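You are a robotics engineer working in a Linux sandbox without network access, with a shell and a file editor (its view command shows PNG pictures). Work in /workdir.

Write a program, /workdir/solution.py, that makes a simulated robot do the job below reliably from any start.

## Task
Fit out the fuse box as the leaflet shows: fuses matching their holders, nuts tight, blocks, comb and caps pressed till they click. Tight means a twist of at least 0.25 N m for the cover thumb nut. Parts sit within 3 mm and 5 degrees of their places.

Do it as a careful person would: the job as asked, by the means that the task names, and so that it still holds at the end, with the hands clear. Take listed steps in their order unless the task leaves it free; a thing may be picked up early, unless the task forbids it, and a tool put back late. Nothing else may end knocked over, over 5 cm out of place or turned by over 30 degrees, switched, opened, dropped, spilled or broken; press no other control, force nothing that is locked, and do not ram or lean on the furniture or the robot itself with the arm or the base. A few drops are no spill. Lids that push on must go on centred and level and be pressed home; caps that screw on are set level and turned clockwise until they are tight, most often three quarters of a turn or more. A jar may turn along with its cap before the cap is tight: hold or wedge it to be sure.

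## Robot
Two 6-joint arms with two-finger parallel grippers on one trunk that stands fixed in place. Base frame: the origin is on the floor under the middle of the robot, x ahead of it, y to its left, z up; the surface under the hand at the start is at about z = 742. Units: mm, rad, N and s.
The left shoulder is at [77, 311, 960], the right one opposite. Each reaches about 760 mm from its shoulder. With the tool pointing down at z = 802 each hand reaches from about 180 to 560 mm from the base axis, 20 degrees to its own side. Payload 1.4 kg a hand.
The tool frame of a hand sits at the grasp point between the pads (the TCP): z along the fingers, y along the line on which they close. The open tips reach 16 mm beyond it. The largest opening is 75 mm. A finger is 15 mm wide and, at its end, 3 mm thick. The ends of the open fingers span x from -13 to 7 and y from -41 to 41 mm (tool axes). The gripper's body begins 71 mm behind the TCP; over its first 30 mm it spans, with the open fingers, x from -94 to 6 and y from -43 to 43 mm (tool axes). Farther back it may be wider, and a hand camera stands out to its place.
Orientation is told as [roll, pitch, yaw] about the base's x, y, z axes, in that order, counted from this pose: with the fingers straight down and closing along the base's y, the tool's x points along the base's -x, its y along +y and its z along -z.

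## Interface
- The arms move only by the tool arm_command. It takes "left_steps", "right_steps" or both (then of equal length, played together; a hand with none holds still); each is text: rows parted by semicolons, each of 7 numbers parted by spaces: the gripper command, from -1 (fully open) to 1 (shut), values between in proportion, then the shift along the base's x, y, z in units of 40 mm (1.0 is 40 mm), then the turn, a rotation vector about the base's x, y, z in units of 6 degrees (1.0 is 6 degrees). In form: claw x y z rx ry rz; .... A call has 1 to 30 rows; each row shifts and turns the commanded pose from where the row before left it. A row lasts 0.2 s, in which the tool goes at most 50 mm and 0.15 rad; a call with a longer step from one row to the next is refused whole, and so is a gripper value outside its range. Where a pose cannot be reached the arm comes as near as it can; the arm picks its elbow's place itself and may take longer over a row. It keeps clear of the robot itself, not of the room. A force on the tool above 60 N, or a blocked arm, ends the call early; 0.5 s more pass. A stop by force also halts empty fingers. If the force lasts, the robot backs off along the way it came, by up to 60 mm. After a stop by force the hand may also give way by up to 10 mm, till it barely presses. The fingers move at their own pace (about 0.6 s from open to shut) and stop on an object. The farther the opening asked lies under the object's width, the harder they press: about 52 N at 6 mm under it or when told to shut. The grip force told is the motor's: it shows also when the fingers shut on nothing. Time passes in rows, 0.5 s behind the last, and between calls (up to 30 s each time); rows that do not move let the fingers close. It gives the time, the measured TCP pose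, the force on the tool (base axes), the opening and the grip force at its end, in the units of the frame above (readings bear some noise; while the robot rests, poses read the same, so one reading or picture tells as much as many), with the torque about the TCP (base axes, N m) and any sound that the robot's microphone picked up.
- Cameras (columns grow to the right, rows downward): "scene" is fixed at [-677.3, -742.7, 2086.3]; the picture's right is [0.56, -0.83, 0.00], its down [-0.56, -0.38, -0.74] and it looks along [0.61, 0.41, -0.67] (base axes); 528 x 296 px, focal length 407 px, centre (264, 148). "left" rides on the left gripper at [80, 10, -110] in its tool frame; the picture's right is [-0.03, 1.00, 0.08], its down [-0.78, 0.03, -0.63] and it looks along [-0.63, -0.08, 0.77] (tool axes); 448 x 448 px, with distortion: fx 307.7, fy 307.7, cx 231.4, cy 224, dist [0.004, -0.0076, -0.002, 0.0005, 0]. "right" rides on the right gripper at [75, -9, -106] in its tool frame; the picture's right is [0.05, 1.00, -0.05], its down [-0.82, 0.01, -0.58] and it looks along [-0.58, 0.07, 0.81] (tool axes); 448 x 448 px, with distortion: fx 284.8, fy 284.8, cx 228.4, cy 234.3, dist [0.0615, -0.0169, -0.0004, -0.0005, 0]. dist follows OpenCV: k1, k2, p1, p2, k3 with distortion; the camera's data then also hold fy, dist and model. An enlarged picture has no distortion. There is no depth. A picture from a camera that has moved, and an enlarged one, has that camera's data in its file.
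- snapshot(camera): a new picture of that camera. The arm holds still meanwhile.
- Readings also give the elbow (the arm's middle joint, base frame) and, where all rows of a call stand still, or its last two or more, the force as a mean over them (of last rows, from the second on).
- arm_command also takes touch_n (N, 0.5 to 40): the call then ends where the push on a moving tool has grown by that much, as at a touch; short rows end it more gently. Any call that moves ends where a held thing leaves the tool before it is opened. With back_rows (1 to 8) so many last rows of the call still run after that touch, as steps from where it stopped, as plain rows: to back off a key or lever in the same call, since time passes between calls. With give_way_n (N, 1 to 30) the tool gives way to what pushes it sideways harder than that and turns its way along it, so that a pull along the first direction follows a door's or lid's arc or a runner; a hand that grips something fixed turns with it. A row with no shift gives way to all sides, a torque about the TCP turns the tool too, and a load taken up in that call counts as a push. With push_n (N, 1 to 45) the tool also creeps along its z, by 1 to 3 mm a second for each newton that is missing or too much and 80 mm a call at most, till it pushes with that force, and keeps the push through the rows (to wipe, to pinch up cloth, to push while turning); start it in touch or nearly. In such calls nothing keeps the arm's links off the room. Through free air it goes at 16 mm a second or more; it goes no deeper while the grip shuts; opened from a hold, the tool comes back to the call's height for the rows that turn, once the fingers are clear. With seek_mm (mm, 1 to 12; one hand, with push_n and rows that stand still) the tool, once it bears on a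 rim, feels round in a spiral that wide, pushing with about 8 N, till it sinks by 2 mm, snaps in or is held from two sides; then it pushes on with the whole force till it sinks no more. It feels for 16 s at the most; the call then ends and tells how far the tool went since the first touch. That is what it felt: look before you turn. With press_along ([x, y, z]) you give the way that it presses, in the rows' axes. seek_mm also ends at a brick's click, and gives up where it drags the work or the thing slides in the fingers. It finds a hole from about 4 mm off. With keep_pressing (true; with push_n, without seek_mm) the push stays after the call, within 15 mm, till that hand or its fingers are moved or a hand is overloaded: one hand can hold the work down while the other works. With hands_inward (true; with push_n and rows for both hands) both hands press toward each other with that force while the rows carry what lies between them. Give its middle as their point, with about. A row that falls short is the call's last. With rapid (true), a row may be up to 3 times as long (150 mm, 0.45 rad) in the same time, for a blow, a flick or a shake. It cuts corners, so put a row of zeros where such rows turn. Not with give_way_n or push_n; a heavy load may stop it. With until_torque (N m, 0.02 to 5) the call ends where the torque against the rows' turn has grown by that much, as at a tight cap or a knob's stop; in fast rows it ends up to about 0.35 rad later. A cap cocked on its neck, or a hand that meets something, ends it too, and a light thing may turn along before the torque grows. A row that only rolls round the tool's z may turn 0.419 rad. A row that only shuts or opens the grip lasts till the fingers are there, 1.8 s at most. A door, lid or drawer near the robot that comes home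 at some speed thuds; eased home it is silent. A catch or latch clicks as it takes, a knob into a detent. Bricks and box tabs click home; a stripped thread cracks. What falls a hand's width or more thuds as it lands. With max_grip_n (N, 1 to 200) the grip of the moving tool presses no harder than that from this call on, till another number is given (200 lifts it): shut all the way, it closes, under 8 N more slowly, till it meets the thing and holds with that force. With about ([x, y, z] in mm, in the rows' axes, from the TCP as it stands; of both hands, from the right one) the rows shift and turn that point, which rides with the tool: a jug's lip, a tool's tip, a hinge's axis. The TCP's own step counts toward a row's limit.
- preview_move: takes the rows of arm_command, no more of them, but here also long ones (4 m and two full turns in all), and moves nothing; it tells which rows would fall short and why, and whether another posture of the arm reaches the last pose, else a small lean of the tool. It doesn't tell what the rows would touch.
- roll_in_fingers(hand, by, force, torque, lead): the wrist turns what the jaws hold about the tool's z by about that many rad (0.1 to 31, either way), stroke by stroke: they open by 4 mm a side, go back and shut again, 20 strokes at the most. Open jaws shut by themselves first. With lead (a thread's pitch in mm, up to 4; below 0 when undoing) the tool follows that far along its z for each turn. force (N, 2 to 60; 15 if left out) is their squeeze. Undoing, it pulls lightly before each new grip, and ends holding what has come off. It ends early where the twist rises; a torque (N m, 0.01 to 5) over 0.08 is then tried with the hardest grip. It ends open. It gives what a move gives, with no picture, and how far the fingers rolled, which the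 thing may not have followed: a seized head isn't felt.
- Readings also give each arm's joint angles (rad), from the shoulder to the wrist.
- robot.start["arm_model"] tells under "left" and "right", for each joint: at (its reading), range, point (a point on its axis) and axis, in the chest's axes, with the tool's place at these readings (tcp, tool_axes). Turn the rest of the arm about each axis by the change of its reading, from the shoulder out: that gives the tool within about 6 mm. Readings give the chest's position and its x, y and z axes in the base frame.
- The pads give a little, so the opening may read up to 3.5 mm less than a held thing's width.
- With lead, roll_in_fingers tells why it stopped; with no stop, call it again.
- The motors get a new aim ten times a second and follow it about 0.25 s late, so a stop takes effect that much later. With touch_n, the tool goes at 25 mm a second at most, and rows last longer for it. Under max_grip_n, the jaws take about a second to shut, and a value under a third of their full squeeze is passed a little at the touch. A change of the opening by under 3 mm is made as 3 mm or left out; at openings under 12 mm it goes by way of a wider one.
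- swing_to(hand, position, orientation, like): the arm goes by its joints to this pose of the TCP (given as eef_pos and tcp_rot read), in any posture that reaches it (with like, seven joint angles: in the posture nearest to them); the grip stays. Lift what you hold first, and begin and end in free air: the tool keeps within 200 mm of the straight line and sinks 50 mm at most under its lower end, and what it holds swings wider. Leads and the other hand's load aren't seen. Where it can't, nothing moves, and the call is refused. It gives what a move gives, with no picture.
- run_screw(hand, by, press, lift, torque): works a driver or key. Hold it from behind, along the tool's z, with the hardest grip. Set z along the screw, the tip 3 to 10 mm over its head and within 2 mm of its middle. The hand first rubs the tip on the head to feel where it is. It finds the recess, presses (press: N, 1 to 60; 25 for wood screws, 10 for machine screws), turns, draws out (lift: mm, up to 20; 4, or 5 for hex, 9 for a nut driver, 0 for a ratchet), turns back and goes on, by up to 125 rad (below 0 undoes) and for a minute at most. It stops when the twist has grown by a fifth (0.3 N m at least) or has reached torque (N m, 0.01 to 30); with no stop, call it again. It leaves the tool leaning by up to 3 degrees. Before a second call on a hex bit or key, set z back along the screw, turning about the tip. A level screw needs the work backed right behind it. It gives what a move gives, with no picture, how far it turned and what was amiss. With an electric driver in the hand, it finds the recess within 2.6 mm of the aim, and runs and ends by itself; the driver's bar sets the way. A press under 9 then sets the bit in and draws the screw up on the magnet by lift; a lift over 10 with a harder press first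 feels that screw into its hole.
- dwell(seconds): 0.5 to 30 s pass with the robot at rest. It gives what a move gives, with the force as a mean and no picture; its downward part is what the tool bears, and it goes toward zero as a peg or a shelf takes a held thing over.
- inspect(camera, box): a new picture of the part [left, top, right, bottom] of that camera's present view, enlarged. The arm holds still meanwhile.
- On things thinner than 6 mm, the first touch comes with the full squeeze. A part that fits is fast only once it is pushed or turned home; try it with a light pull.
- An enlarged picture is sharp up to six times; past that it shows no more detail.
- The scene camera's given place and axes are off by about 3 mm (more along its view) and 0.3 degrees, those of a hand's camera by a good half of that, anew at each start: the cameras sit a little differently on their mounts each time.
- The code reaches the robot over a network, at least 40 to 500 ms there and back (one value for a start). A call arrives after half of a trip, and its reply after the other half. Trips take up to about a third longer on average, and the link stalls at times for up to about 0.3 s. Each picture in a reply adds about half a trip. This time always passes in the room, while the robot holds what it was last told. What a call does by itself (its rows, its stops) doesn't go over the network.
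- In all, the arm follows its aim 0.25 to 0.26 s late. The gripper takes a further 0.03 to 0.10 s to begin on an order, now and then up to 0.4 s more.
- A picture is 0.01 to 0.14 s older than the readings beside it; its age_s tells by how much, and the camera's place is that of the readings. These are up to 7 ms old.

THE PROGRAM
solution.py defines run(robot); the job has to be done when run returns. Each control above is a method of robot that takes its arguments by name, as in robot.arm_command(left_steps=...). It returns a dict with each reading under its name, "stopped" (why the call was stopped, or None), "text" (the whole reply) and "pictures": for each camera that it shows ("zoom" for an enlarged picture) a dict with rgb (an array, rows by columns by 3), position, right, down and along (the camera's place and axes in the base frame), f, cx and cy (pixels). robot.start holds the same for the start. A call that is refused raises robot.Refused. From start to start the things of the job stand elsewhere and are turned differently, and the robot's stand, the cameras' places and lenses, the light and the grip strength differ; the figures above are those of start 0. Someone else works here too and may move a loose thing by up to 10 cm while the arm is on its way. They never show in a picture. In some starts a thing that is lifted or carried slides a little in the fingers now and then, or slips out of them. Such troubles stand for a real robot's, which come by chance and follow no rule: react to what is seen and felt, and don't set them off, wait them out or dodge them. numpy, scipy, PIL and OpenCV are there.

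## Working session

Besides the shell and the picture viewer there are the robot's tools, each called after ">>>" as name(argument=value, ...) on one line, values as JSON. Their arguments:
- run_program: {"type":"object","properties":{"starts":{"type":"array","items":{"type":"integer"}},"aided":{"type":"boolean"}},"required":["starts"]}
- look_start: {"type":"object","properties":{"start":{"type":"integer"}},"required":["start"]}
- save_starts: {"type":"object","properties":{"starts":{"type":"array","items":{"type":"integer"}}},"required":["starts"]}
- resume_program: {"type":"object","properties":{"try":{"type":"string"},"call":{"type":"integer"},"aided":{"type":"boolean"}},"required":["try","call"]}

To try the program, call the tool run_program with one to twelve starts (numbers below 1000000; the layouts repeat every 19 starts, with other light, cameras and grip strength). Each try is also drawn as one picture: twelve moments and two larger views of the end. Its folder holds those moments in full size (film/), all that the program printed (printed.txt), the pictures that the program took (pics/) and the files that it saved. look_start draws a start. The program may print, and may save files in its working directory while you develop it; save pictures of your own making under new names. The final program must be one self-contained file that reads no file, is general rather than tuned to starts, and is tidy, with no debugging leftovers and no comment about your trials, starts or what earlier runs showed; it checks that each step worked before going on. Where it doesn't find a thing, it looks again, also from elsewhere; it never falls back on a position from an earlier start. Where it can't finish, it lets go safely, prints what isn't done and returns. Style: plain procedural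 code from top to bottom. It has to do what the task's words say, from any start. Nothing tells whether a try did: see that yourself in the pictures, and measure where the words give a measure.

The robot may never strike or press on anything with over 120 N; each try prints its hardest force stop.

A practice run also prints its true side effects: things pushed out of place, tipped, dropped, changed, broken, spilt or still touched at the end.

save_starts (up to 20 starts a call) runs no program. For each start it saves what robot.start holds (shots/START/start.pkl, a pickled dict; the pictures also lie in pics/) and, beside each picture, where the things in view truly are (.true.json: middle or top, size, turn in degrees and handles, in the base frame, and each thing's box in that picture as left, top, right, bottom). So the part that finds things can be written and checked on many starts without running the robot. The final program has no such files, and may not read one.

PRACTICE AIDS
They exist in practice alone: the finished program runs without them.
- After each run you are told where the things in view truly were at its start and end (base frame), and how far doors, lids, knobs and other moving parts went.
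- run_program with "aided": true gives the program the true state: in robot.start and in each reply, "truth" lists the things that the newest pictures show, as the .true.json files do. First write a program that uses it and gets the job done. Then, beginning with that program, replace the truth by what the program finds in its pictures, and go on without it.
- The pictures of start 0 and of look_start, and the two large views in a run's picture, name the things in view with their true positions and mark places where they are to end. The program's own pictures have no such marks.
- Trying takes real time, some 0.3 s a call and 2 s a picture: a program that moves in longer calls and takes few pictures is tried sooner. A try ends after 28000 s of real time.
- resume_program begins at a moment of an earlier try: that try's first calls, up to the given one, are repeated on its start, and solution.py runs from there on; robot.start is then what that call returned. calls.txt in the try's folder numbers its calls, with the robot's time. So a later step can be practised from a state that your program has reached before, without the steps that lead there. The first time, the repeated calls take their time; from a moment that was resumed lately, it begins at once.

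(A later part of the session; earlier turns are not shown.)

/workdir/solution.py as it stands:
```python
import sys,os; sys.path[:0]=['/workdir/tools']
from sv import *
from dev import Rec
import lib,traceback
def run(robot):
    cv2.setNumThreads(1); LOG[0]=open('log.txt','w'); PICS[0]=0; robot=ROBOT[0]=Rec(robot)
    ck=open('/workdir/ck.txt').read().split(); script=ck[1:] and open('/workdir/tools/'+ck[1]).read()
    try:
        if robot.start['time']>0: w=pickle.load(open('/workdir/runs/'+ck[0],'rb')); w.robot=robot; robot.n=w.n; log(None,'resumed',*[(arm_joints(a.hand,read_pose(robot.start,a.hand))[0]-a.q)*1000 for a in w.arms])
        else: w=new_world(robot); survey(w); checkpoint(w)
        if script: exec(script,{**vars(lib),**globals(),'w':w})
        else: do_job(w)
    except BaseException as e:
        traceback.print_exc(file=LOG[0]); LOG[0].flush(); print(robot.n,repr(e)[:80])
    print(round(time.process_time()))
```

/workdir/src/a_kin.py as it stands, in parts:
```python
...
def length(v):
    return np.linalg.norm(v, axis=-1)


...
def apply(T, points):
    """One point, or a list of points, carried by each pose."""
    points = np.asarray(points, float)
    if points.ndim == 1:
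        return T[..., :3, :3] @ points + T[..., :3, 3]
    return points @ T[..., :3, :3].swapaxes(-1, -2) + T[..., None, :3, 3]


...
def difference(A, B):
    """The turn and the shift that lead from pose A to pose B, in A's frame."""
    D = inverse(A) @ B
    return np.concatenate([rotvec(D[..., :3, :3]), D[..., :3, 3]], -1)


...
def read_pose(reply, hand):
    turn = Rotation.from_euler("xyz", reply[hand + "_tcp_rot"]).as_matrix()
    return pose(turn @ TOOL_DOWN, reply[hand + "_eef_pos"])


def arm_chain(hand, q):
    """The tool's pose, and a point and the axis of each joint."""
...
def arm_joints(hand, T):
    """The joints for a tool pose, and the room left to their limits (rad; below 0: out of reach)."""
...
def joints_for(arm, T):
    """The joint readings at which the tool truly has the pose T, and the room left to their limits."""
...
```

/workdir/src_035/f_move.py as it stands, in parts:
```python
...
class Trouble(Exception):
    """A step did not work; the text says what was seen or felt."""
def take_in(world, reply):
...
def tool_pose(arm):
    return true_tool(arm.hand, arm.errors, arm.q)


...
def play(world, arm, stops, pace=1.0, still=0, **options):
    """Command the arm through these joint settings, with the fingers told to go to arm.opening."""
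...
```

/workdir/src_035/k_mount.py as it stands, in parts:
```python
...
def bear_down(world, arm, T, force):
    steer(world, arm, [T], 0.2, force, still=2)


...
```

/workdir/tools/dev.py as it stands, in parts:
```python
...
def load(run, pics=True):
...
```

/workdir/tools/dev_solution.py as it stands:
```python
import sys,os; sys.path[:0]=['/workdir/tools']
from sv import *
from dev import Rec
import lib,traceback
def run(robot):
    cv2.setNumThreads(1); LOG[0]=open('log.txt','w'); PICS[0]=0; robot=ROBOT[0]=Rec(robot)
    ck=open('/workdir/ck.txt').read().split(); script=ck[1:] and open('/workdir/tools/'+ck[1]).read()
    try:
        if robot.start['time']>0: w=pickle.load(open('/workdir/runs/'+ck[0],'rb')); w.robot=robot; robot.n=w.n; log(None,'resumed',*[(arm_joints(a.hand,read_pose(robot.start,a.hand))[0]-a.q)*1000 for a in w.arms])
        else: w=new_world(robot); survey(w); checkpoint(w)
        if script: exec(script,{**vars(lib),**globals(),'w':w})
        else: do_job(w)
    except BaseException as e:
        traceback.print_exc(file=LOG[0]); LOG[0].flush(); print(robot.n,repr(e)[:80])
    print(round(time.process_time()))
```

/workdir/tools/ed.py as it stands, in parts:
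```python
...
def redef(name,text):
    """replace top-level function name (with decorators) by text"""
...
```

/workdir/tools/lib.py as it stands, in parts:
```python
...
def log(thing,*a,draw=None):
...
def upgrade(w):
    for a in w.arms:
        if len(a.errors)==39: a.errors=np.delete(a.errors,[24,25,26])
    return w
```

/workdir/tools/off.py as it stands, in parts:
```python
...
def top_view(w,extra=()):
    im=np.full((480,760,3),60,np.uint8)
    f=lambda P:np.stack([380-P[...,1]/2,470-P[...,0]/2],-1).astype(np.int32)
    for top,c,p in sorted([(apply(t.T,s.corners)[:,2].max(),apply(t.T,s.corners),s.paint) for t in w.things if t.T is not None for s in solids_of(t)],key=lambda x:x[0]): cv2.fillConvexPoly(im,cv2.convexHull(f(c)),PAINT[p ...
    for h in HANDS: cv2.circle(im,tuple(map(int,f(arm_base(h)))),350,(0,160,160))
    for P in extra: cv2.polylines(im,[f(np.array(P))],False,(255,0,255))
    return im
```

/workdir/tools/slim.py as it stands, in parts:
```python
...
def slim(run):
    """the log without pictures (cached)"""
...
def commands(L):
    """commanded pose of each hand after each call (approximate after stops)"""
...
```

```bash
cd /workdir && cat src/e_calib.py; cat tools/sv.py; cat tools/lib.py | head -120; cat tools/ed.py; cat tools/dry.py
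```

```text
# ---------------------------------------------------------------------------
# Calibration: the arms' errors, the table's height and the kit's size follow from seeing the same things often
# ---------------------------------------------------------------------------
HALF_TURN = spin(EZ, math.pi)


def solids_of(thing):
    return shape(thing.kind, thing.colour, thing.size)


def name_of(thing):
    return f"{thing.colour} {thing.kind}" if thing.colour in COLOURS else thing.kind


def centre_of(thing, T=None):
    return apply(thing.T if T is None else T, middle_of(solids_of(thing)))


def bodies_of(world, but=None):
    """The things whose places are known, but for one; with the box goes all that is seated in it."""
    return [(solids_of(t), t.T) for t in world.things
            if t.T is not None and t is not but and (t.seat is None or but is not world.box)]


def corners_at(thing, T):
    return apply(T, corners_of(solids_of(thing)))


def on_table(world, thing, T):
    return corners_at(thing, T)[:, 2].min() < world.table_z + 8


def true_camera(arm, errors, q):
    return nudged(true_tool(arm.hand, errors, q) @ arm.mount, errors[..., -6:])


def sighting(look, thing, fit):
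    """A thing's fitted pose in the camera's frame, with the weights that its errors deserve."""
    T = inverse(look[0].camera) @ fit.T
    wobble = np.kron(np.diag([0.0006, 0.2]), T[:3, :3].T)
    wobble[3:, :3] = 0.0006 * T[:3, :3].T @ np.cross(np.eye(3), T[:3, 3]).T
    covariance = 2 * np.linalg.inv(fit.information) + wobble @ wobble.T
    return Record(view=look[0], thing=thing, T=pose(T[:3, :3], T[:3, 3] / thing.size),
                  weights=np.linalg.cholesky(np.linalg.inv(covariance)).T)


def calibrate(world, sightings):
    things = [t for t in world.things if any(s.thing is t for s in sightings)]
    centres, count = np.array([centre_of(t) for t in things]), len(ERROR_SPREAD)
    centres[:, 2] = world.table_z
    rests = shift(-centres) @ np.array([t.T for t in things])
    spread = np.concatenate([ERROR_SPREAD, ERROR_SPREAD, [20, 0.1], [100, 100, 1] * len(things)])
    x = np.concatenate([arm.errors for arm in world.arms] + [np.zeros(2 + 3 * len(things))]) / spread

    def unpack(x):
        left, right, rise, growth, moves = np.split(x * spread, 2 * count + np.array([-count, 0, 1, 2]), -1)
        moves = moves.reshape(len(x), -1, 3)
        places = pose(rot(EZ, moves[..., 2]), centres + moves * (1, 1, 0) + rise[..., None] * EZ)
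        poses = places @ pose(rests[:, :3, :3], rests[:, :3, 3] * (1 + growth[..., None]))
        return (left, right), world.table_z + rise, world.size * (1 + growth), poses

    def misfits(x):
        errors, _, size, poses = unpack(x)
        parts = []
        for arm, e in zip(world.arms, errors):
            own = [s for s in sightings if s.view.arm is arm]
            seen = np.array([s.T for s in own])
            cameras = true_camera(arm, e[:, None], np.array([s.view.q for s in own]))
            which = [[t is s.thing for t in things].index(True) for s in own]
            off = difference(cameras @ pose(seen[:, :3, :3], seen[:, :3, 3] * size[..., None]), poses[:, which])
            parts.append(times(np.array([s.weights for s in own]), off))
            usual_error = difference(arm_chain(arm.hand, JOINT_USUAL)[0], true_tool(arm.hand, e[:, None], JOINT_USUAL))
            parts.append(usual_error / np.repeat([1, 4], 3))
        return np.concatenate(parts, 1)

    for tolerance in (100, 50, 20, 10, 5, 3, 2, 2):
        values = misfits(np.vstack([x, x + 1e-4 * np.eye(len(x))]))
        trust = 1 / (1 + (values[0] ** 2).mean(1, keepdims=True) / tolerance ** 2) ** 0.75
        slopes = (1e4 * (values[1:] - values[0]) * trust).reshape(len(x), -1)
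        x = x - np.linalg.solve(slopes @ slopes.T + np.eye(len(x)), slopes @ (values[0] * trust).ravel() + x)
    errors, table_z, size, poses = unpack(x[None])
    world.table_z, world.size = table_z.item(), round(size.item(), 4)
    for arm, e in zip(world.arms, errors):
        arm.errors = e[0]
    for thing, T in zip(things, poses[0]):
        thing.T = T
    for thing in world.things:
        thing.size = world.size
    return np.sqrt((values[0] ** 2).mean(1))


def fit_along_rail(views, box, T, others, spread):
    """The rail's holes repeat, so a fit of the box may be a hole off: try to both sides."""
    return max((fit_edges(views, solids_of(box), T @ shift(20 * k * box.size * EX), others, spread, (5, 2))
                for k in (0, -1, 1)), key=lambda fit: fit.support)


def first_sightings(world, looks, thing):
    """Find a large thing while the cameras' places are still rough: the sightings that agree best with each other."""
    solids, found = solids_of(thing), []
    for look in looks:
        guesses = [g for rest in range(len(resting_poses(thing.kind, solids)))
                   for g in colour_search(look[:1], thing, rest, world.table_z, 2)]
        for guess in sorted(guesses, key=lambda g: -g.colour)[:2]:
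            if guess.colour > 0.4:
                fit = fit_edges(look[:1], solids, guess.T, [], (3, 3, 5, 8, 8, 15), (10, 6, 3, 2))
                if thing.kind == "box":
                    fit = fit_along_rail(look[:1], thing, fit.T, [], (3, 3, 3, 4, 4, 8))
                found.append(Record(look=look, fit=fit, rest=guess.rest, score=guess.colour * fit.support ** 2))

    def agreeing(lead):
        return [f for f in found if f.rest == lead.rest and f.fit.support > 0.45
                and length(f.fit.T[:3, 3] - lead.fit.T[:3, 3]) < 70
                and min(length(difference(f.fit.T, T)[:3]) for T in (lead.fit.T, lead.fit.T @ HALF_TURN)) < 15 * DEG]

    group = max(map(agreeing, found), key=lambda g: sum(f.score ** 2 for f in g), default=[])
    if group:
        lead = max(group, key=lambda f: f.score)
        thing.T = laid_flat(world, thing, lead.fit.T)
    for f in group:
        if length(difference(f.fit.T, thing.T)[:3]) > 90 * DEG:
            signs = np.tile(np.diag(HALF_TURN)[:3], 2)
            f.fit.T, f.fit.information = f.fit.T @ HALF_TURN, f.fit.information * np.outer(signs, signs)
    return [sighting(f.look, thing, f.fit) for f in group]


def laid_flat(world, thing, T):
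    """The pose nearest to T in which the thing rests on the table."""
    upward = T[:3, np.abs(T[2, :3]).argmax()]
    T = pose(rot(np.cross(upward * np.sign(upward[2]), EZ)), centre_of(thing, T)) @ shift(-centre_of(thing, T)) @ T
    return shift((world.table_z - apply(T, corners_of(solids_of(thing)))[:, 2].min()) * EZ) @ T


def further_sightings(world, looks, thing):
    sightings, solids = [], solids_of(thing)
    for look in looks:
        seen = apply(inverse(look[0].camera), centre_of(thing))
        if length(seen) < 560 and seen[2] > 0.5 * length(seen):
            fit = fit_edges(look, solids, thing.T, bodies_of(world, thing), (2, 2, 2, 5, 5, 8), (4, 1.5))
            if fit.support > 0.45 and fit.seen > 50:
                sightings.append(sighting(look, thing, fit))
    return sightings


def update_cameras(looks):
    for view in itertools.chain(*looks):
        view.camera = true_camera(view.arm, view.arm.errors, view.q)


# ---------------------------------------------------------------------------
# Finding things with calibrated cameras
# ---------------------------------------------------------------------------
def without(view, bodies):
    """The view with the tints of these bodies hidden."""
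    covered = outline_mask(view, [(solids, inverse(view.camera) @ T) for solids, T in bodies], 1)
    return Record(**{**vars(view), "tints": np.where(covered, np.uint8(HIDDEN), view.tints)})


def candidates(world, views, thing, upright):
    """Places where the thing may lie, rated by the tints and edges of the views that show them; best first."""
    solids, found, large = solids_of(thing), [], thing.kind in ("box", "cover", "rack")
    views = [without(view, bodies_of(world)) for view in views[::3 if large else 1]]
    for rest in range(1 if upright else len(resting_poses(thing.kind, solids))):
        found += colour_search(views, thing, rest, world.table_z, 5 + len(views) // 2 if upright else 5)
    for guess in found:
        reaches = (16, 10, 5, 2.5) if large else (7, 4, 2)
        fit = fit_edges(guess.views[:4], solids, guess.T, bodies_of(world), (0.2, 0.2, 8, 10, 10, 0.3), reaches)
        guess.T, guess.support, guess.score = fit.T, fit.support, fit.support * math.sqrt(guess.colour)
    return sorted((f for f in found if f.score > 0.15), key=lambda f: -f.score)
from lib import *
import time,pickle,os
MIX=float(os.environ.get('MIX',0))
STARTS=(1,2,3,4,5,6,7,8,9,29,11,12)
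def truth_of(L):
    out=[]
    for e in L:
        t=e[3].get('truth',[]); t=t['things'] if isinstance(t,dict) else t
        for a in t:
            old=[b for b in out if b['name']==a['name'] and (np.linalg.norm(np.subtract(a['centre'],b['centre']))<10 or not('cap' in a['name'] or 'nut' in a['name']))]
            for b in old: out.remove(b)
            out.append(a)
    return out
def survey_views(s):
    L=load(f'/workdir/runs/008_start{s}'); r=L[0][3]
    arms={h:Record(hand=h,errors=np.zeros(39),mount=inverse(read_pose(r,h))@campose(r['pictures'][h])) for h in HANDS}
    views=[]
    for n,name,kw,r in L:
        if 'left_eef_pos' in r: last=r
        if name=='inspect':
            p=r['pictures']['zoom']; a=arms[kw['camera']]; C=campose(p)
            views.append(Record(image=cv2.GaussianBlur(p['rgb'],(0,0),.7),f=p['f'],centre=np.array([p['cx'],p['cy']])-.5,camera=C,arm=a,q=(1-MIX)*arm_joints(a.hand,C@inverse(a.mount))[0]+MIX*read_joints(last,a.hand),riders=[(gripper_shape(75),inverse(a.mount))]))
    for a in arms.values():
        px=np.concatenate([v.image[::4,::4].reshape(-1,3) for v in views if v.arm is a]); px=px[px.max(1)<245]; px=px[px.min(1)>np.percentile(px.min(1),92)]
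        a.gains=1/np.median(px/px.mean(1,keepdims=True),0).astype(np.float32)
    for v in views: v.tints=tint_map(v)
    return arms,views,truth_of(L)
PAL=np.array([(70,50,40),(255,255,255),(130,130,140),(0,0,0),(0,0,255),(255,0,0),(0,200,0),(255,255,0),(255,120,0),(220,170,120),(90,0,90)],np.uint8)[:,::-1]
def bgr(v): return np.ascontiguousarray(v.image[:,:,::-1].clip(0,255).astype(np.uint8))
def draw(view,bodies,z=1):
    im=cv2.resize(bgr(view),None,fx=z,fy=z,interpolation=cv2.INTER_CUBIC); B=[(s,inverse(view.camera)@T) for s,T in bodies]
    for i,(s,T) in enumerate(B):
        e=edge_samples(view,s,T,B[:i]+B[i+1:]+view.riders,3)
        for u in e.at: cv2.circle(im,tuple(((u+.5)*z-.5).round().astype(int)),0 if z<2 else 1,(255,0,255),-1)
    return im
NAME={'box':'fuse box base','cover':'fuse box cover','rack':'fuse rack','isolator':'isolator block','holder':'{} fuse holder','fuse':'{} cartridge fuse','comb':'busbar comb','cap':'fuse cap','nut':'cover thumb nut','leaflet':'leaflet'}
def err(t,tr):
    c=[np.array(a['centre']) for a in tr if a['name']==NAME[t.kind].format(t.colour)]
    if t.T is None: return np.full(3,999.)
    return min((centre_of(t)-a for a in c),key=length,default=np.full(3,np.nan))
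def surveyed(d,tints=False):
    w,looks=pickle.load(open(d+'/survey.pkl','rb'))
    for v in itertools.chain(*looks):
        v.image=cv2.imdecode(v.image,1)
        if tints: v.tints=tint_map(v)
    return w,looks
def stage1(d):
    """world and looks after the first calibration (cached)"""
    import lib; from dev import Replay
    f=d+'/stage1.pkl'
    if not os.path.exists(f):
        class Stop(Exception): pass
        def stop(world,views,thorough): raise Stop(views)
        old=lib.find_in,lib.look_from; lib.find_in=stop; lib.look_from=lambda w,*a,**k:take_in(w,w.robot.arm_command()); w=new_world(Replay(d)); LOG[0]=open(os.devnull,'w')
        try: survey(w)
        except Stop as e: views=e.args[0]
        lib.find_in,lib.look_from=old; w.robot=None; LOG[0]=_sys.stdout
        for v in views: v.image=cv2.imencode('.jpg',v.image,[cv2.IMWRITE_JPEG_QUALITY,98,cv2.IMWRITE_JPEG_SAMPLING_FACTOR,cv2.IMWRITE_JPEG_SAMPLING_FACTOR_444])[1]; v.tints=None
        pickle.dump((w,views),open(f,'wb'))
    w,views=pickle.load(open(f,'rb'))
    for v in views: v.image=cv2.imdecode(v.image,1)
    return w,with_tints(views)
import sys as _sys
def aligned(w,tr):
    """errors of the things after the best rigid match to the truth"""
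    th=[t for t in w.things if t.T is not None and t.kind not in('leaflet','rack') and length(err(t,tr))<35]; A=np.array([centre_of(t) for t in th]); B=A-[err(t,tr) for t in th]
    R=Rotation.align_vectors(B-B.mean(0),A-A.mean(0))[0]; return th,R.apply(A-A.mean(0))-(B-B.mean(0)),pose(R.as_matrix(),B.mean(0))@shift(-A.mean(0))
import glob as _g, sys as _s
_s.path[:0]=['/workdir/tools']
for _f in sorted(_g.glob('/workdir/src/*.py')): exec(compile(open(_f).read(),_f,'exec'))
from dev import load, decode, rundir
from mont import mont
np.set_printoptions(precision=2,suppress=True,linewidth=170)
def campose(p):
    u,_,vt=np.linalg.svd(np.stack([p['right'],p['down'],p['along']],1)); return pose(u@vt,p['position'])
import time as _time
def _fmt(x):
    if isinstance(x,(float,np.floating)): return f'{x:.2f}'.replace('0.','.',1) if abs(x)<1 else f'{x:.1f}'
    if isinstance(x,np.ndarray): return '['+' '.join(f'{v:.0f}' if abs(v)>30 else f'{v:.1f}' for v in x.ravel())+']'
    return str(x)
PICS=[None]
def log(thing,*a,draw=None):
    tag=''
    if draw is not None and PICS[0] is not None:
        views,solids,T=draw; ims=[]
        for v in views:
            im=np.ascontiguousarray(v.image[:,:,::-1]); C=inverse(v.camera); e=edge_samples(v,solids,C@T,v.riders+[(s,C@P) for s,P in getattr(v,'hiding',[])],6)
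            for u in e.at: im[int(round(u[1])),int(round(u[0]))]=(255,0,255)
            ims.append(im)
        PICS[0]+=1; tag=f'#{PICS[0]}'; cv2.imwrite(f'f{PICS[0]:03d}.jpg',np.hstack(ims),[cv2.IMWRITE_JPEG_QUALITY,92,cv2.IMWRITE_JPEG_SAMPLING_FACTOR,cv2.IMWRITE_JPEG_SAMPLING_FACTOR_444])
    print(getattr(ROBOT[0],'n',''), '' if thing is None else (thing.colour[0] if isinstance(thing.colour,str) else '')+thing.kind[:4],*map(_fmt,a),tag,file=LOG[0],flush=True)
LOG=[_s.stdout]; ROBOT=[None]
def log_reply(r):
    ex=[k for k in r['text'].split('\n') if k.strip() and not k.startswith(('left_','right_','chest','time')) and 'joints allow' not in k]
    if ex: log(None,'>>',*ex)
def checkpoint(w):
    import pickle
    w.n=w.robot.n; pickle.dump(Record(**{**vars(w),'robot':None}),open(f'ck{w.n}.pkl','wb'))
NT=[0]
def log_trouble(e):
    NT[0]+=1
    if NT[0]>7: raise SystemExit('too many troubles')
    import traceback
    log(None,'TROUBLE',e,'@',*[f.name for f in traceback.extract_tb(e.__traceback__)[1:]])
def upgrade(w):
    for a in w.arms:
        if len(a.errors)==39: a.errors=np.delete(a.errors,[24,25,26])
    return w
import glob
def sub(f,a,b):
    f=glob.glob(f'/workdir/src/{f}*')[0] if '/' not in f else f
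    s=open(f).read(); assert s.count(a)==1,(f,a,s.count(a)); open(f,'w').write(s.replace(a,b))
def redef(name,text):
    """replace top-level function name (with decorators) by text"""
    import ast
    for f in glob.glob('/workdir/src/*.py'):
        s=open(f).read(); L=s.split('\n')
        for n in ast.parse(s).body:
            if isinstance(n,ast.FunctionDef) and n.name==name:
                a=min([n.lineno]+[d.lineno for d in n.decorator_list])-1
                new=text.strip('\n').split('\n') if text.strip() else []
                open(f,'w').write('\n'.join(L[:a]+new+L[n.end_lineno+(0 if new else 2):])); return
    raise KeyError(name)
"""dry run of the planner: dry.py L3 | runs/x/ck183.pkl ..."""
import sys; sys.path[:0]=['/workdir/tools']
from off import *
import lib
OUT=[]
def tag(t): return (t.colour[0] if isinstance(t.colour,str) else '')+t.kind[:3]
def pick_up(w,t,leg):
    leg.arm.held=t; OUT.append(f"{tag(t) if t is not w.last else ''}{leg.arm.hand[0].upper()}{math.acos(min(1,-(leg.start@leg.grip)[2,2]))/DEG:.0f}"+'s'*int(abs((leg.start@leg.grip)[2,1])>.1)); w.last=t; w.legs+=1; w.cost=leg.cost; return True
def put_down(w,a,P): a.held.T=P; a.held=None
def hand_over(w,a,leg): other_arm(w,a).held,a.held=a.held,None; OUT.append('H')
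def mount(w,a,seat):
    t=a.held; t.seat=seat; a.held=None; note_box(w,w.box.T)
    if w.cost>2.5: OUT.append(f'({w.cost:.1f})')
    if t.kind=='nut': OUT.append(f'<{max(len(longest_stroke(w,a,t)) for a in w.arms)*7.5:.0f}>')
def drag(w,a,path,o,p): OUT.append(f'DRAG{(path[-1]-path[0])[:2,3].round()}{math.acos(min(1,-path[0,2,2]))/DEG:.0f}z{apply(path[0],14*EZ)[2]-w.table_z:.0f}')
nop=lambda *a,**k:None
vars(lib).update(pick_up=pick_up,put_down=put_down,hand_over=hand_over,mount=mount,drag=drag,find_box=nop,look_again=nop,checkpoint=nop,log=nop,clear_hands=nop,persist=lambda w,s,*a:s(w,*a))
def dry(n):
    OUT.clear(); w=old_world(n[1:]) if n[0]=='L' else pickle.load(open(n,'rb')); w.reserved=[]; w.last=None; w.legs=0; t0=time.time()
    try: lib.do_job(w)
    except Trouble as e: OUT.append('!!'+str(e)); cv2.imwrite(f'/tmp/fail_{n.replace("/","_")}.png',top_view(w)); pickle.dump(w,open('/tmp/fail.pkl','wb'))
    return ' '.join([n,str(w.legs),f'{time.time()-t0:.0f}s',*OUT])
if __name__=='__main__':
    import multiprocessing; cv2.setNumThreads(1)
    for r in multiprocessing.Pool(2).imap(dry,sys.argv[1:]): print(r,flush=True)
```

```bash
cd /workdir && cat tools/lg.sh tools/slim.py tools/rp.py tools/x1.py; for s in 194 195 199 200 201 202; do echo "== $s $(cat runs/035_start$s/printed.txt | tail -1) $(tail -1 runs/035_start$s/calls.txt | cut -c1-60)"; grep -E 'DRAG|SLIDE|TROU' runs/035_start$s/log.txt | cut -c1-150; done
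```

```text
#!/bin/bash
# lg.sh RUN FROM TO [regex]
cat /workdir/runs/$1*/log.txt | awk -v a=${2:-0} -v b=${3:-99999} '($1+0>=a && $1+0<=b) || ($1+0==0 && b==99999)' | grep -E "${4:-.}" | grep -v '^    ' | cut -c1-150
from rp import *
def slim(run):
    """the log without pictures (cached)"""
    f=f'/workdir/runs/{run}/slim.pkl'
    if not os.path.exists(f):
        L={}
        with open(f'/workdir/runs/{run}/log.pkl','rb') as g:
            while True:
                try: e=pickle.load(g)
                except Exception: break
                e[3].pop('pictures',None); L[e[0]]=e
        pickle.dump(L,open(f,'wb'))
    return pickle.load(open(f,'rb'))
def commands(L):
    """commanded pose of each hand after each call (approximate after stops)"""
    C={h:read_pose(L[0][3],h) for h in HANDS}; out={}
    for n in sorted(L):
        r=L[n][3]
        for h in HANDS:
            if L[n][1]=='arm_command' and h+'_steps' in L[n][2] and 'refused' not in r:
                for x in np.array([x.split() for x in L[n][2][h+'_steps'].split(';')],float):
                    C[h]=pose(rot(x[4:]*6*DEG)@C[h][:3,:3],C[h][:3,3]+40*x[1:4])
        out[n]=dict(C)
        if r.get('stopped') or 'out of reach' in r.get('text',''):
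            for h in HANDS:
                if h+'_steps' in L[n][2]: C[h]=read_pose(r,h)
    return out
from sv import *
import lib,glob
class Stub:
    class Refused(Exception): pass
    def __init__(s,L): s.L=L; s.n=0
    def inspect(s,**kw):
        s.n+=1; assert s.L[s.n][1]=='inspect',(s.n,s.L[s.n][1])
        return {'pictures':{'zoom':decode(dict(s.L[s.n][3]['pictures']['zoom']))}}
_L={}
def log_of(run):
    if run not in _L: _L[run]={e[0]:e for e in load('/workdir/runs/'+run,False)}
    return _L[run]
def world_at(run,n):
    """checkpoint before call n, with the arms as they were read last at or before call n; next picture is call n+1"""
    c=max(k for k in (int(f.split('ck')[-1][:-4]) for f in glob.glob(f'/workdir/runs/{run}/ck*.pkl')) if k<=n)
    w=pickle.load(open(f'/workdir/runs/{run}/ck{c}.pkl','rb')); w.robot=Stub(log_of(run)); upgrade(w); goto(w,n); return w
def goto(w,n):
    L=w.robot.L; w.robot.n=n
    while 'left_eef_pos' not in L[n][3]: n-=1
    o=LOG[0]; LOG[0]=open(os.devnull,'w'); take_in(w,L[n][3]); LOG[0]=o
def view_at(w,n):
    goto(w,n-1); return picture(w,w.arms[HANDS.index(w.robot.L[n][2]['camera'])])
def truth_at(L,n):
    while 'truth' not in L[n][3]: n-=1
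    t=L[n][3]['truth']; return t['things'] if isinstance(t,dict) else t
def thing(w,kind,colour=None): return [t for t in w.things if t.kind==kind and (colour is None or t.colour==colour)][0]
a=w.arms[1]; take_in(w,w.robot.start); a.opening=0
for b in w.arms: b.command=b.q
take_in(w,w.robot.arm_command(right_steps='1 0 0 1 0 0 0;'*3+'1 0 0 0 0 0 0')); a.command=a.q
rng=np.random.default_rng(1); maps=surroundings(w); cloud=arm_cloud(w.arms[0]); qs=[]
def ok(q): return clearance(a,q,20,maps,HAND_BALL,cloud)>65
for az,el,pitch,yaw,roll in ((.3,1.05,2.8,0,0),(.3,1.05,2.8,.2,-1.8),(-.3,1.3,2.3,0,0),(-.3,1.2,2.5,.6,1.2)):
    for b in (.08,.16,.24,.32,.4,.5,.6,.7,.85,1,1.2,1.5,1.8):
        q=np.array([az,el-b/2,b+ELBOW_BEND,pitch-el-b/2-ELBOW_BEND,yaw,roll])
        if ok(q) and abs(q[3])<1.52: qs.append(q)
R=[]
while len(R)<60:
    q=rng.uniform((-.7,-.2,.4,-.3,-.8,-2),(.9,1.5,2.5,1.5,.8,2)); T=arm_chain('right',q)[0]
    if ok(q) and T[2,2]<-.5 and T[2,3]<1000 and T[0,3]>250: R.append(q)
qs+=sorted(R,key=lambda q:q[0])
for q in qs:
    with suppress(Trouble): travel(w,a,q); play(w,a,[],still=2)
== 194 110 1315 1938.8 s inspect
216 box SLIDE -85.5 ('right', array([ 0.25, -0.05, -0.97])) 
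229 box SLIDE -26.4 ('right', array([ 0.16, -0.06, -0.98])) 
242 yhold DRAG [-29.0 -7.8 0.0] left [0.8 -0.2 -0.5] [43 11.6 9.8] 
485  TROUBLE the blue holder did not click @ fit_part deliver mount secure 
641  TROUBLE the red holder is not on its seat @ fit_part deliver mount secure check_seat 
871  TROUBLE the left arm has no clear way @ fit_part deliver mount secure press_with_fingertips come_over park travel 
1019  TROUBLE the green holder did not click @ fit_part deliver mount secure 
1130  TROUBLE the green holder did not click @ fit_part deliver mount secure 
1193  TROUBLE the arm did not get there @ fit_part deliver mount watch travel play 
1260  TROUBLE that is out of the left arm's reach @ fit_part deliver mount line_up settle steer 
== 195 244 1508 2796.2 s inspect
269 box SLIDE -104.1 ('left', array([ 0.42, -0.01, -0.91])) 
281 box SLIDE -85.4 ('left', array([ 0.34,  0.02, -0.94])) 
289 box SLIDE -68.1 ('left', array([ 0.26,  0.03, -0.97])) 
300 box SLIDE -23.9 ('left', array([ 0.17,  0.04, -0.98])) 
313  TROUBLE the box could not be slid to its place @ make_room slide_box 
341  TROUBLE the fingers closed to 0.0 mm, not on the blue fuse @ make_room deliver pick_up close_on 
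368 bfuse DRAG [-85 85 0.0] left [0.8 -0.2 -0.6] [0.0 0.0 10.3] 
388 bfuse DRAG [-87 -23.3 0.0] right [0.7 0.2 -0.7] [0.0 0.0 9.3] 
404 bfuse DRAG [-156 -90 0.0] right [0.7 -0.0 -0.7] [0.0 0.0 10.4] 
421 bfuse DRAG [-156 -90 0.0] right [0.7 -0.0 -0.7] [0.0 0.0 10.4] 
454  TROUBLE stopped in row 6 (right hand): the held thing left the tool; the commanded pose is now the measured one @ make_room deliver free_up deliv
489 comb DRAG [-30.0 0.0 0.0] left [0.7 -0.2 -0.6] [0.0 0.0 9.6] 
683 comb DRAG [-30.0 0.0 0.0] left [0.7 -0.2 -0.6] [0.0 0.0 9.6] 
703 comb DRAG [-30.0 0.0 0.0] left [0.8 -0.0 -0.6] [9.3 0.0 9.4] 
720 comb DRAG [-21.2 -21.2 0.0] left [0.7 -0.2 -0.6] [13.0 13.0 8.3] 
734 comb DRAG [-7.8 -29.0 0.0] left [0.6 -0.0 -0.8] [7.5 27.8 3.6] 
750 comb DRAG [21.2 -21.2 0.0] left [0.7 -0.0 -0.7] [0.0 0.0 9.5] 
765 comb DRAG [-21.2 -21.2 0.0] left [0.7 0.2 -0.7] [13.8 13.8 7.0] 
781 comb DRAG [-15.0 -26.0 0.0] left [0.7 -0.2 -0.7] [11.8 20.5 7.0] 
798 comb DRAG [0.0 30.0 0.0] left [0.6 -0.0 -0.8] [0.0 -63 5.1] 
814 comb DRAG [-7.8 -29.0 0.0] left [0.6 -0.2 -0.8] [8.6 32 3.6] 
830 comb DRAG [0.0 30.0 0.0] left [0.6 0.2 -0.8] [0.0 -63 2.7] 
846 comb DRAG [-0.0 -30.0 0.0] left [0.6 -0.2 -0.8] [0.0 64 3.8] 
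864 comb DRAG [-7.8 -29.0 0.0] left [0.6 -0.2 -0.8] [8.6 32 3.6] 
880 comb DRAG [42 42 0.0] left [0.8 -0.0 -0.6] [0.0 0.0 10.3] 
893 comb DRAG [-26.0 -15.0 0.0] left [0.7 -0.2 -0.7] [4.2 2.4 9.3] 
910  TROUBLE the comb could not be brought to its seat @ make_room deliver 
1052  TROUBLE the cover could not be brought to its seat @ make_room deliver free_up deliver 
1064 comb DRAG [-7.8 -29.0 0.0] left [0.6 -0.2 -0.8] [8.7 32 3.6] 
1295 comb DRAG [15.0 -26.0 0.0] left [0.6 -0.0 -0.8] [0.0 0.0 9.4] 
1309 comb DRAG [-15.0 26.0 0.0] left [0.7 0.2 -0.7] [11.9 -20.5 7.0] 
1326 comb DRAG [0.0 30.0 0.0] left [0.6 0.2 -0.8] [0.0 -63 2.7] 
1341 comb DRAG [0.0 30.0 0.0] left [0.6 -0.2 -0.8] [0.0 -63 2.7] 
1356 comb DRAG [-7.8 -29.0 0.0] left [0.6 -0.2 -0.8] [9.9 37 3.6] 
1371 comb DRAG [15.0 26.0 0.0] left [0.6 -0.0 -0.8] [-2.4 -4.2 9.4] 
1384 comb DRAG [-15.0 -26.0 0.0] left [0.7 -0.0 -0.7] [12.1 21.0 7.0] 
1398 comb DRAG [0.0 30.0 0.0] left [0.6 -0.2 -0.8] [0.0 -63 2.7] 
1411 comb DRAG [-0.0 -30.0 0.0] left [0.6 -0.2 -0.8] [0.0 64 2.8] 
1424 comb DRAG [-7.8 -29.0 0.0] left [0.6 -0.2 -0.8] [8.6 32 3.6] 
1441 comb DRAG [0.0 30.0 0.0] left [0.6 -0.3 -0.8] [0.0 -63 2.7] 
1457 comb DRAG [-7.8 -29.0 0.0] left [0.6 0.2 -0.8] [7.4 27.5 3.6] 
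1474 comb DRAG [-0.0 -30.0 0.0] left [0.6 0.3 -0.8] [0.0 63 3.2] 
1492 comb DRAG [0.0 30.0 0.0] left [0.6 0.2 -0.8] [0.0 -64 2.8] 
== 199 102 1259 1787.5 s dwell
249 box SLIDE -93.2 ('left', array([ 0.34,  0.01, -0.94])) 
262 box SLIDE -61.5 ('left', array([ 0.17,  0.02, -0.98])) 
274 box SLIDE -25.7 ('left', array([ 0.09,  0.01, -1.  ])) 
286 nut DRAG [-87 -23.3 0.0] right [0.7 0.4 -0.6] [0.0 -0.0 14.4] 
306 nut DRAG [-42 -42 0.0] right [0.7 0.4 -0.6] [0.0 0.0 13.4] 
320 nut DRAG [-78 -45 0.0] right [0.7 0.4 -0.6] [7.9 4.5 13.4] 
368  TROUBLE stopped in row 1 (left hand): the held thing left the tool; the commanded pose is now the measured one @ make_room deliver put_down come_
483  TROUBLE the right arm has no clear way @ fit_part deliver pick_up come_over park travel 
597  TROUBLE the right arm has no clear way @ fit_part deliver pick_up come_over park travel 
786  TROUBLE that is out of the right arm's reach @ fit_part deliver mount line_up settle steer 
850  TROUBLE that is out of the right arm's reach @ fit_part deliver mount line_up settle steer 
965  TROUBLE stopped in row 6 (left hand): the arm was blocked (hand on something outside); the commanded pose is now the measured one @ fit_part deli
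1025  TROUBLE the box is not where it was @ fit_part deliver mount measure 
1223 comb DRAG [-15.0 -26.0 0.0] left [0.7 -0.2 -0.6] [13.7 23.6 0.6] 
== 200 52 319 508.9 s inspect
193  TROUBLE the fingers closed to 0.0 mm, not on the comb @ make_room deliver pick_up close_on 
300  TROUBLE the arm did not get there @ fit_part deliver mount press bear_down steer play 
== 201 78 796 1177.0 s inspect
413  TROUBLE the right arm has no clear way @ fit_part deliver pick_up come_over park travel 
598  TROUBLE stopped in row 8 (left hand): the held thing left the tool; the commanded pose is now the measured one @ fit_part deliver put_down come_o
721  TROUBLE the yellow holder is not on its seat @ fit_part deliver mount secure check_seat 
742  TROUBLE no hand reaches the yellow holder @ fit_part deliver free_up draw_nearer 
760  TROUBLE no hand reaches the yellow holder @ fit_part deliver free_up draw_nearer 
778  TROUBLE no hand reaches the yellow holder @ fit_part deliver free_up draw_nearer 
== 202 406 3766 6276.2 s inspect
185 box SLIDE -40.6 ('right', array([ 0.17,  0.01, -0.98])) 
232  TROUBLE the fingers closed to 18.2 mm, not on the cap @ make_room deliver pick_up close_on 
253  TROUBLE the fingers closed to 18.2 mm, not on the cap @ make_room deliver pick_up close_on 
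978  TROUBLE the box is not where it was @ fit_part deliver mount secure check_seat measure 
1269  TROUBLE the box is not where it was @ fit_part deliver mount secure check_seat measure 
1570 nut DRAG [-90 156 0.0] left [0.4 -0.4 -0.8] [11.8 -20.5 6.2] 
2078  TROUBLE not found: nut @ fit_part deliver free_up draw_nearer look_again search 
2646  TROUBLE not found: nut @ fit_part deliver search 
3201  TROUBLE not found: nut @ fit_part deliver search 
```

```bash
cd /workdir && cat tools/off.py; cat > /tmp/v5.py <<'E'
import sys; sys.path[:0]=['/workdir/tools']
from off import *
import glob
ims=[]
for r in ('035_start195','035_start199'):
    c=min(int(f.split('ck')[-1][:-4]) for f in glob.glob(f'/workdir/runs/{r}/ck*.pkl'))
    w=upgrade(pickle.load(open(f'/workdir/runs/{r}/ck{c}.pkl','rb'))); ims.append(top_view(w)); print(r,c,ims[-1].shape)
cv2.imwrite('/tmp/a.png',np.vstack(ims))
E
python3 /tmp/v5.py; tools/lg.sh 035_start195 313 735 'LEG|DRAG|dragged|closed|TROU'
```

```text
from sv import *
def old_world(s):
    w=pickle.load(open(f'/workdir/v/L{s}.pkl','rb'))
    for a in w.arms: a.bias=0.
    for t in w.things: t.seat=None
    return w
def top_view(w,extra=()):
    im=np.full((480,760,3),60,np.uint8)
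    f=lambda P:np.stack([380-P[...,1]/2,470-P[...,0]/2],-1).astype(np.int32)
    for top,c,p in sorted([(apply(t.T,s.corners)[:,2].max(),apply(t.T,s.corners),s.paint) for t in w.things if t.T is not None for s in solids_of(t)],key=lambda x:x[0]): cv2.fillConvexPoly(im,cv2.convexHull(f(c)),PAINT[p][::-1])
    for h in HANDS: cv2.circle(im,tuple(map(int,f(arm_base(h)))),350,(0,160,160))
    for P in extra: cv2.polylines(im,[f(np.array(P))],False,(255,0,255))
    return im
035_start195 183 (480, 760, 3)
035_start199 185 (480, 760, 3)
313  TROUBLE the box could not be slid to its place @ make_room slide_box 
325 bfuse LEG left 6.0 table 58.7 18 [724 17.4] 
334 bfuse LEG left 5.9 table 58.7 18 [723 15.1] 
341 bfuse closed .00 18 [-0.0 -0.2 0.2 0.7 -0.7 0.9] 
341  TROUBLE the fingers closed to 0.0 mm, not on the blue fuse @ make_room deliver pick_up close_on 
353 bfuse LEG left 5.9 table 58.7 18 [723 15.1] 
368 bfuse LEG left inf table 62.0 13 [744 6.6] 
368 bfuse DRAG [-85 85 0.0] left [0.8 -0.2 -0.6] [0.0 0.0 10.3] 
377  dragged [5.7 4.6 13.0] [2.9 -1.4 0.0] 
377  dragged [5.7 4.6 13.0] [2.9 -1.4 0.0] 
377  dragged [5.7 4.6 13.0] [2.9 -1.4 0.0] 
388 bfuse LEG left inf table 62.0 13 [726 -42] 
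388 bfuse DRAG [-87 -23.3 0.0] right [0.7 0.2 -0.7] [0.0 0.0 9.3] 
394  dragged [-3.0 3.5 10.9] [3.3 -0.1 1.7] 
394  dragged [-3.0 3.5 10.9] [3.3 -0.1 1.7] 
394  dragged [-3.0 3.5 10.9] [3.3 -0.1 1.7] 
404 bfuse LEG left inf table 62.0 13 [724 -45] 
404 bfuse DRAG [-156 -90 0.0] right [0.7 -0.0 -0.7] [0.0 0.0 10.4] 
411  dragged [4.7 -0.5 13.4] [2.8 1.1 -1.1] 
411  dragged [4.7 -0.5 13.4] [2.8 1.1 -1.1] 
411  dragged [4.7 -0.5 13.4] [2.8 1.1 -1.1] 
421 bfuse LEG left inf table 62.0 13 [724 -45] 
421 bfuse DRAG [-156 -90 0.0] right [0.7 -0.0 -0.7] [0.0 0.0 10.4] 
430  dragged [7.8 0.3 13.5] [1.9 0.1 0.5] 
430  dragged [7.8 0.3 13.5] [1.9 0.1 0.5] 
430  dragged [7.8 0.3 13.5] [1.9 0.1 0.5] 
440 bfuse LEG left inf table 62.0 13 [703 -101] 
440 cove LEG right 1.2 table 30.0 38.4 [662 -243] 
450 cove closed 37.8 38.4 [-0.1 0.2 -0.0 2.5 1.2 2.8] 
454  TROUBLE stopped in row 6 (right hand): the held thing left the tool; the commanded pose is now the measured one @ make_room deliver free_up deliv
466 bfuse LEG right 8.3 table 46.0 12 [703 -101] 
477 bfuse closed 8.7 12 [0.1 0.3 0.0 2.6 -1.5 0.6] 
489 comb LEG left inf table 56.4 25 [776 379] 
489 comb DRAG [-30.0 0.0 0.0] left [0.7 -0.2 -0.6] [0.0 0.0 9.6] 
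498  dragged [5.3 0.9 12.7] [8.3 1.5 0.5] 
498  dragged [5.3 0.9 12.7] [8.3 1.5 0.5] 
498  dragged [5.3 0.9 12.7] [8.3 1.5 0.5] 
683 comb LEG left inf table 56.4 25 [782 377] 
683 comb DRAG [-30.0 0.0 0.0] left [0.7 -0.2 -0.6] [0.0 0.0 9.6] 
694  dragged [8.5 0.8 13.8] [4.6 0.4 0.4] 
694  dragged [8.5 0.8 13.8] [4.6 0.4 0.4] 
694  dragged [8.5 0.8 13.8] [4.6 0.4 0.4] 
703 comb LEG left inf table 56.4 25 [786 377] 
703 comb DRAG [-30.0 0.0 0.0] left [0.8 -0.0 -0.6] [9.3 0.0 9.4] 
712  dragged [4.2 1.6 5.2] [4.0 0.1 1.6] 
712  dragged [4.2 1.6 5.2] [4.0 0.1 1.6] 
712  dragged [4.2 1.6 5.2] [4.0 0.1 1.6] 
720 comb LEG left inf table 56.4 25 [758 375] 
720 comb DRAG [-21.2 -21.2 0.0] left [0.7 -0.2 -0.6] [13.0 13.0 8.3] 
726  dragged [-0.3 -5.2 4.4] [8.6 2.9 1.2] 
726  dragged [-0.3 -5.2 4.4] [8.6 2.9 1.2] 
726  dragged [-0.3 -5.2 4.4] [8.6 2.9 1.2] 
734 comb LEG left inf table 56.4 25 [746 358] 
734 comb DRAG [-7.8 -29.0 0.0] left [0.6 -0.0 -0.8] [7.5 27.8 3.6] 
```

View /tmp/a.png

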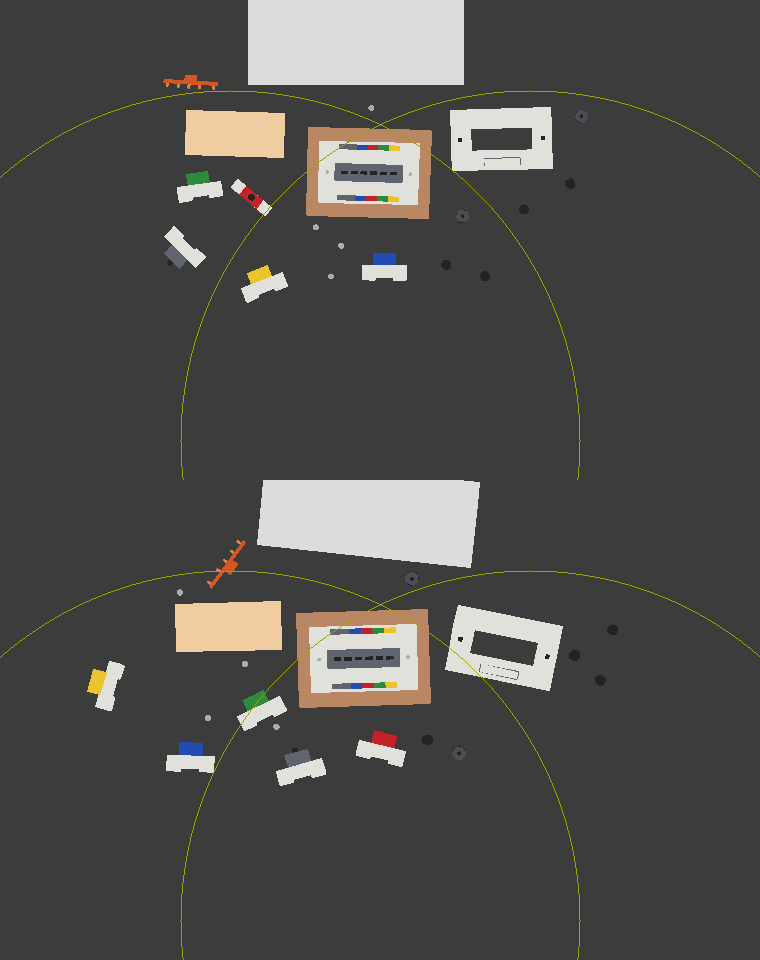

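```bash
cd /workdir && tools/lg.sh 035_start194 425 486 'LEG|SEAT|>>|lower|TROU|press|off'; cat > /tmp/b.py <<'E'
import sys; sys.path[:0]=['/workdir/tools']
from slim import *
for s in (194,195,199,201,202):
    L=slim(f'035_start{s}'); C=commands(L); D={h:[] for h in HANDS}
    for n in sorted(L):
        if n<180 and L[n][1]=='arm_command':
            for h in HANDS:
                if h+'_steps' in L[n][2]: D[h].append(arm_joints(h,C[n][h])[0]-arm_joints(h,read_pose(L[n][3],h))[0])
    for h in HANDS: print(s,h[0],(1000*np.min(D[h],0)).round(),(1000*np.max(D[h],0)).round())
L=slim('035_start194'); print(L[448][2].keys(),L[449][2].keys())
E
python3 /tmp/b.py; for s in 194 199 201 202; do grep -h lowered runs/035_start$s/log.txt | cut -c1-45 | tr '\n' ';'; echo; done
```

```text
432 bhold off [0.1 0.2 -0.3 0.6 1.2 20.9] (9, 0.4) 
438 bhold off [-0.0 -0.3 -0.1 1.7 0.6 20.7] (2, 0.7) 
448 bhold lowered [2.6 -0.8 4.9] [0.5 0.2 3.5] 
449  press 9 [0.3 -0.1 -2.3] [-3.3 -2.2 5.6] 41.9 
450  press 16 [1.0 -0.7 -4.8] [-2.7 -1.7 12.0] 41.9 
451  press 23 [2.3 -1.1 -6.9] [0.2 0.6 18.9] 41.9 
452  press 30 [3.6 -2.7 -10.5] [-1.1 -0.5 25.7] 41.9 
453  press 37 [5.4 -3.7 -17.7] [1.2 0.5 29.9] 41.9 
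454  press 44 [5.5 -5.1 -20.4] [-3.4 -2.1 35] 41.9 
455  press 51 [5.2 -5.7 -22.5] [2.8 0.8 43] 41.9 
464 bhold SEATED? 0 .78 [-0.7 1.4 0.1 -0.6 -0.3 2.0] 
471  press 9 [1.2 -0.1 -2.2] [0.9 0.7 9.0] .00 
472  press 16 [1.9 -1.0 -4.7] [-2.9 -0.4 13.8] .00 
473  press 23 [3.6 -3.8 -8.8] [-2.9 0.3 20.2] .00 
474  press 30 [5.1 -5.0 -13.2] [1.1 2.3 27.4] .00 
475  press 37 [6.1 -6.2 -18.7] [2.1 3.1 33] .00 
476  press 44 [6.0 -6.8 -20.7] [-3.4 0.6 38] .00 
477  press 51 [5.8 -7.2 -22.5] [-2.1 1.3 44] .00 
485 bhold SEATED? 0 .79 [3.6 0.8 0.0 -0.1 -0.1 1.1] 
485  TROUBLE the blue holder did not click @ fit_part deliver mount secure 
194 l [-13. -22. -33. -18.  -8. -13.] [ 9. 23. 18. 16.  8. 16.]
194 r [-11. -18. -16. -13.  -7. -11.] [ 6. 11. 24. 12.  9. 13.]
195 l [-10. -18. -23. -13. -13. -13.] [ 6. 14. 18. 18.  7. 10.]
195 r [ -5. -15. -29. -16.  -7. -12.] [ 9. 18. 22. 16.  7. 11.]
199 l [ -9. -14. -30. -20.  -6. -12.] [ 7. 16. 18. 27.  9.  9.]
199 r [ -7. -12. -25. -16.  -9. -10.] [ 7. 20. 15. 15.  9.  9.]
201 l [-12. -12. -25. -16. -14. -10.] [ 9. 12. 15. 18.  8. 10.]
201 r [-14. -12. -14. -10.  -8. -17.] [10. 13.  7. 10. 11.  9.]
202 l [ -4. -14. -18. -18. -11. -12.] [ 8. 13. 16. 11.  7.  9.]
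202 r [ -8. -11. -10.  -9. -11.  -6.] [ 4. 11. 16. 10. 11. 11.]
dict_keys(['right_steps']) dict_keys(['right_steps'])
357 isol lowered [3.2 -1.0 2.4] [6.5 4.6 -2.9;448 bhold lowered [2.6 -0.8 4.9] [0.5 0.2 3.5;605 rhold lowered [0.9 0.1 4.4] [3.4 2.2 4.1];741 rhold lowered [0.9 -0.6 4.4] [-0.3 -0.1 1;856 ghold lowered [-0.8 0.9 4.8] [2.6 -0.1 5.;982 ghold lowered [-0.3 0.2 4.4] [-0.7 -0.6 1;1092 ghold lowered [-0.1 -1.1 4.0] [-3.8 -2.3;
471 isol lowered [0.8 -0.1 0.6] [3.3 -2.1 0.9;587 bhold lowered [0.2 -0.7 3.5] [-0.9 0.4 1.;692 rhold lowered [0.3 -0.4 3.4] [-4.5 -2.5 2;933 ghold lowered [0.1 1.0 10.9] [-2.9 -1.4 2;1092 ghold lowered [0.9 0.6 3.4] [3.0 1.2 3.2;1205 yhold lowered [0.4 1.7 3.2] [-3.5 -1.6 2;
310 isol lowered [0.8 -0.7 1.7] [7.0 -3.7 2.9;403 bhold lowered [-0.0 -1.1 2.6] [2.8 -1.9 3;506 rhold lowered [0.5 -1.5 3.4] [-3.8 -1.4 2;572 ghold lowered [1.2 -0.2 2.1] [2.0 0.4 5.0;705 yhold lowered [-0.5 -0.7 8.5] [-4.4 -3.6 ;
352 isol lowered [-0.7 0.5 0.5] [-6.2 3.4 -2.;460 bhold lowered [0.3 -1.5 3.8] [-4.3 2.5 2.;530 rhold lowered [-0.1 1.3 4.1] [2.7 0.6 4.5;602 ghold lowered [0.5 -0.5 4.3] [3.1 0.8 5.2;679 yhold lowered [-0.3 -1.5 3.9] [1.3 -0.1 3;747 comb lowered [-0.2 -0.0 0.0] [2.9 1.0 2.3;807 cove lowered [0.8 0.6 1.9] [-5.7 -4.5 -3.;865 nut lowered [0.1 -1.3 4.6] [3.9 3.5 4.7] ;1077 nut lowered [-1.1 0.6 14.1] [-1.2 -0.9 4;1114 nut lowered [-3.7 1.5 14.4] [0.3 -0.1 4.;1159 nut lowered [-0.1 -0.0 5.5] [0.6 -0.3 6.;
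```

```bash
cd /workdir && cat > /tmp/e.py <<'E'
import sys; sys.path[:0]=['/workdir/tools']
from ed import *
redef('steer','''
def spring_lead(arm, T, push):
    """How far the command must run ahead for the joints' springs to push the tool down with so many newtons.
    The push slants a little where the command would else be turned so far that the arm counts as blocked."""
    _, points, axes = arm_chain(arm.hand, arm_joints(arm.hand, T)[0])
    leads = 1e-3 * np.cross(axes, apply(T, PAD_Z * EZ) - points) / JOINT_STIFFNESS[:, None]
    turns = axes.T @ leads
    excess = max(push - 28 * DEG / length(turns[:, 2]), 0) * turns[:, 2]
    return leads @ np.append(np.linalg.pinv(turns[:, :2]) @ excess, -push)


def steer(world, arm, poses, pace=0.3, push=0.0, **options):
    """Lead the tool through these poses. The command runs ahead by what the joints' friction holds back."""
    q, room = joints_for(arm, np.array(poses))
    if room.min() < 0:
        raise Trouble(f"that is out of the {arm.hand} arm's reach")
    lag = JOINT_LAG * np.clip(np.diff([arm.q, *q], axis=0) / 0.002, -1, 1)
    play(world, arm, q + arm.bias + ([spring_lead(arm, T, push) for T in poses] if push else lag), pace, **options)
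''')
E
python3 /tmp/e.py; sed -i "s/w=pickle.load(open('\/workdir\/runs\/'+ck\[0\],'rb'))/w=upgrade(pickle.load(open('\/workdir\/runs\/'+ck[0],'rb')))/" solution.py; cp solution.py tools/dev_solution.py
cat > tools/x1.py <<'E'
a=w.arms[1]; take_in(w,w.robot.start); a.opening=0
from slim import slim,commands
C=commands(slim('035_start194'))[448]
for b in w.arms: b.command=arm_joints(b.hand,C[b.hand])[0]
T=tool_pose(a); w.clicks=0
for force in (16,30,44,51,51,55,59,62,62):
    bear_down(w,a,T,force)
    d=difference(arm_chain('right',a.q)[0],arm_chain('right',a.command)[0])
    log(None,'press',force,(tool_pose(a)[:3,3]-T[:3,3]),a.force,a.torque,length(d[:3])/DEG,length(d[3:]))
    if w.clicks: break
bear_down(w,a,T,2); log(None,(tool_pose(a)[:3,3]-T[:3,3]))
E
echo "035_start194/ck394.pkl x1.py" > ck.txt; grep -c upgrade solution.py
```

```text
1
```

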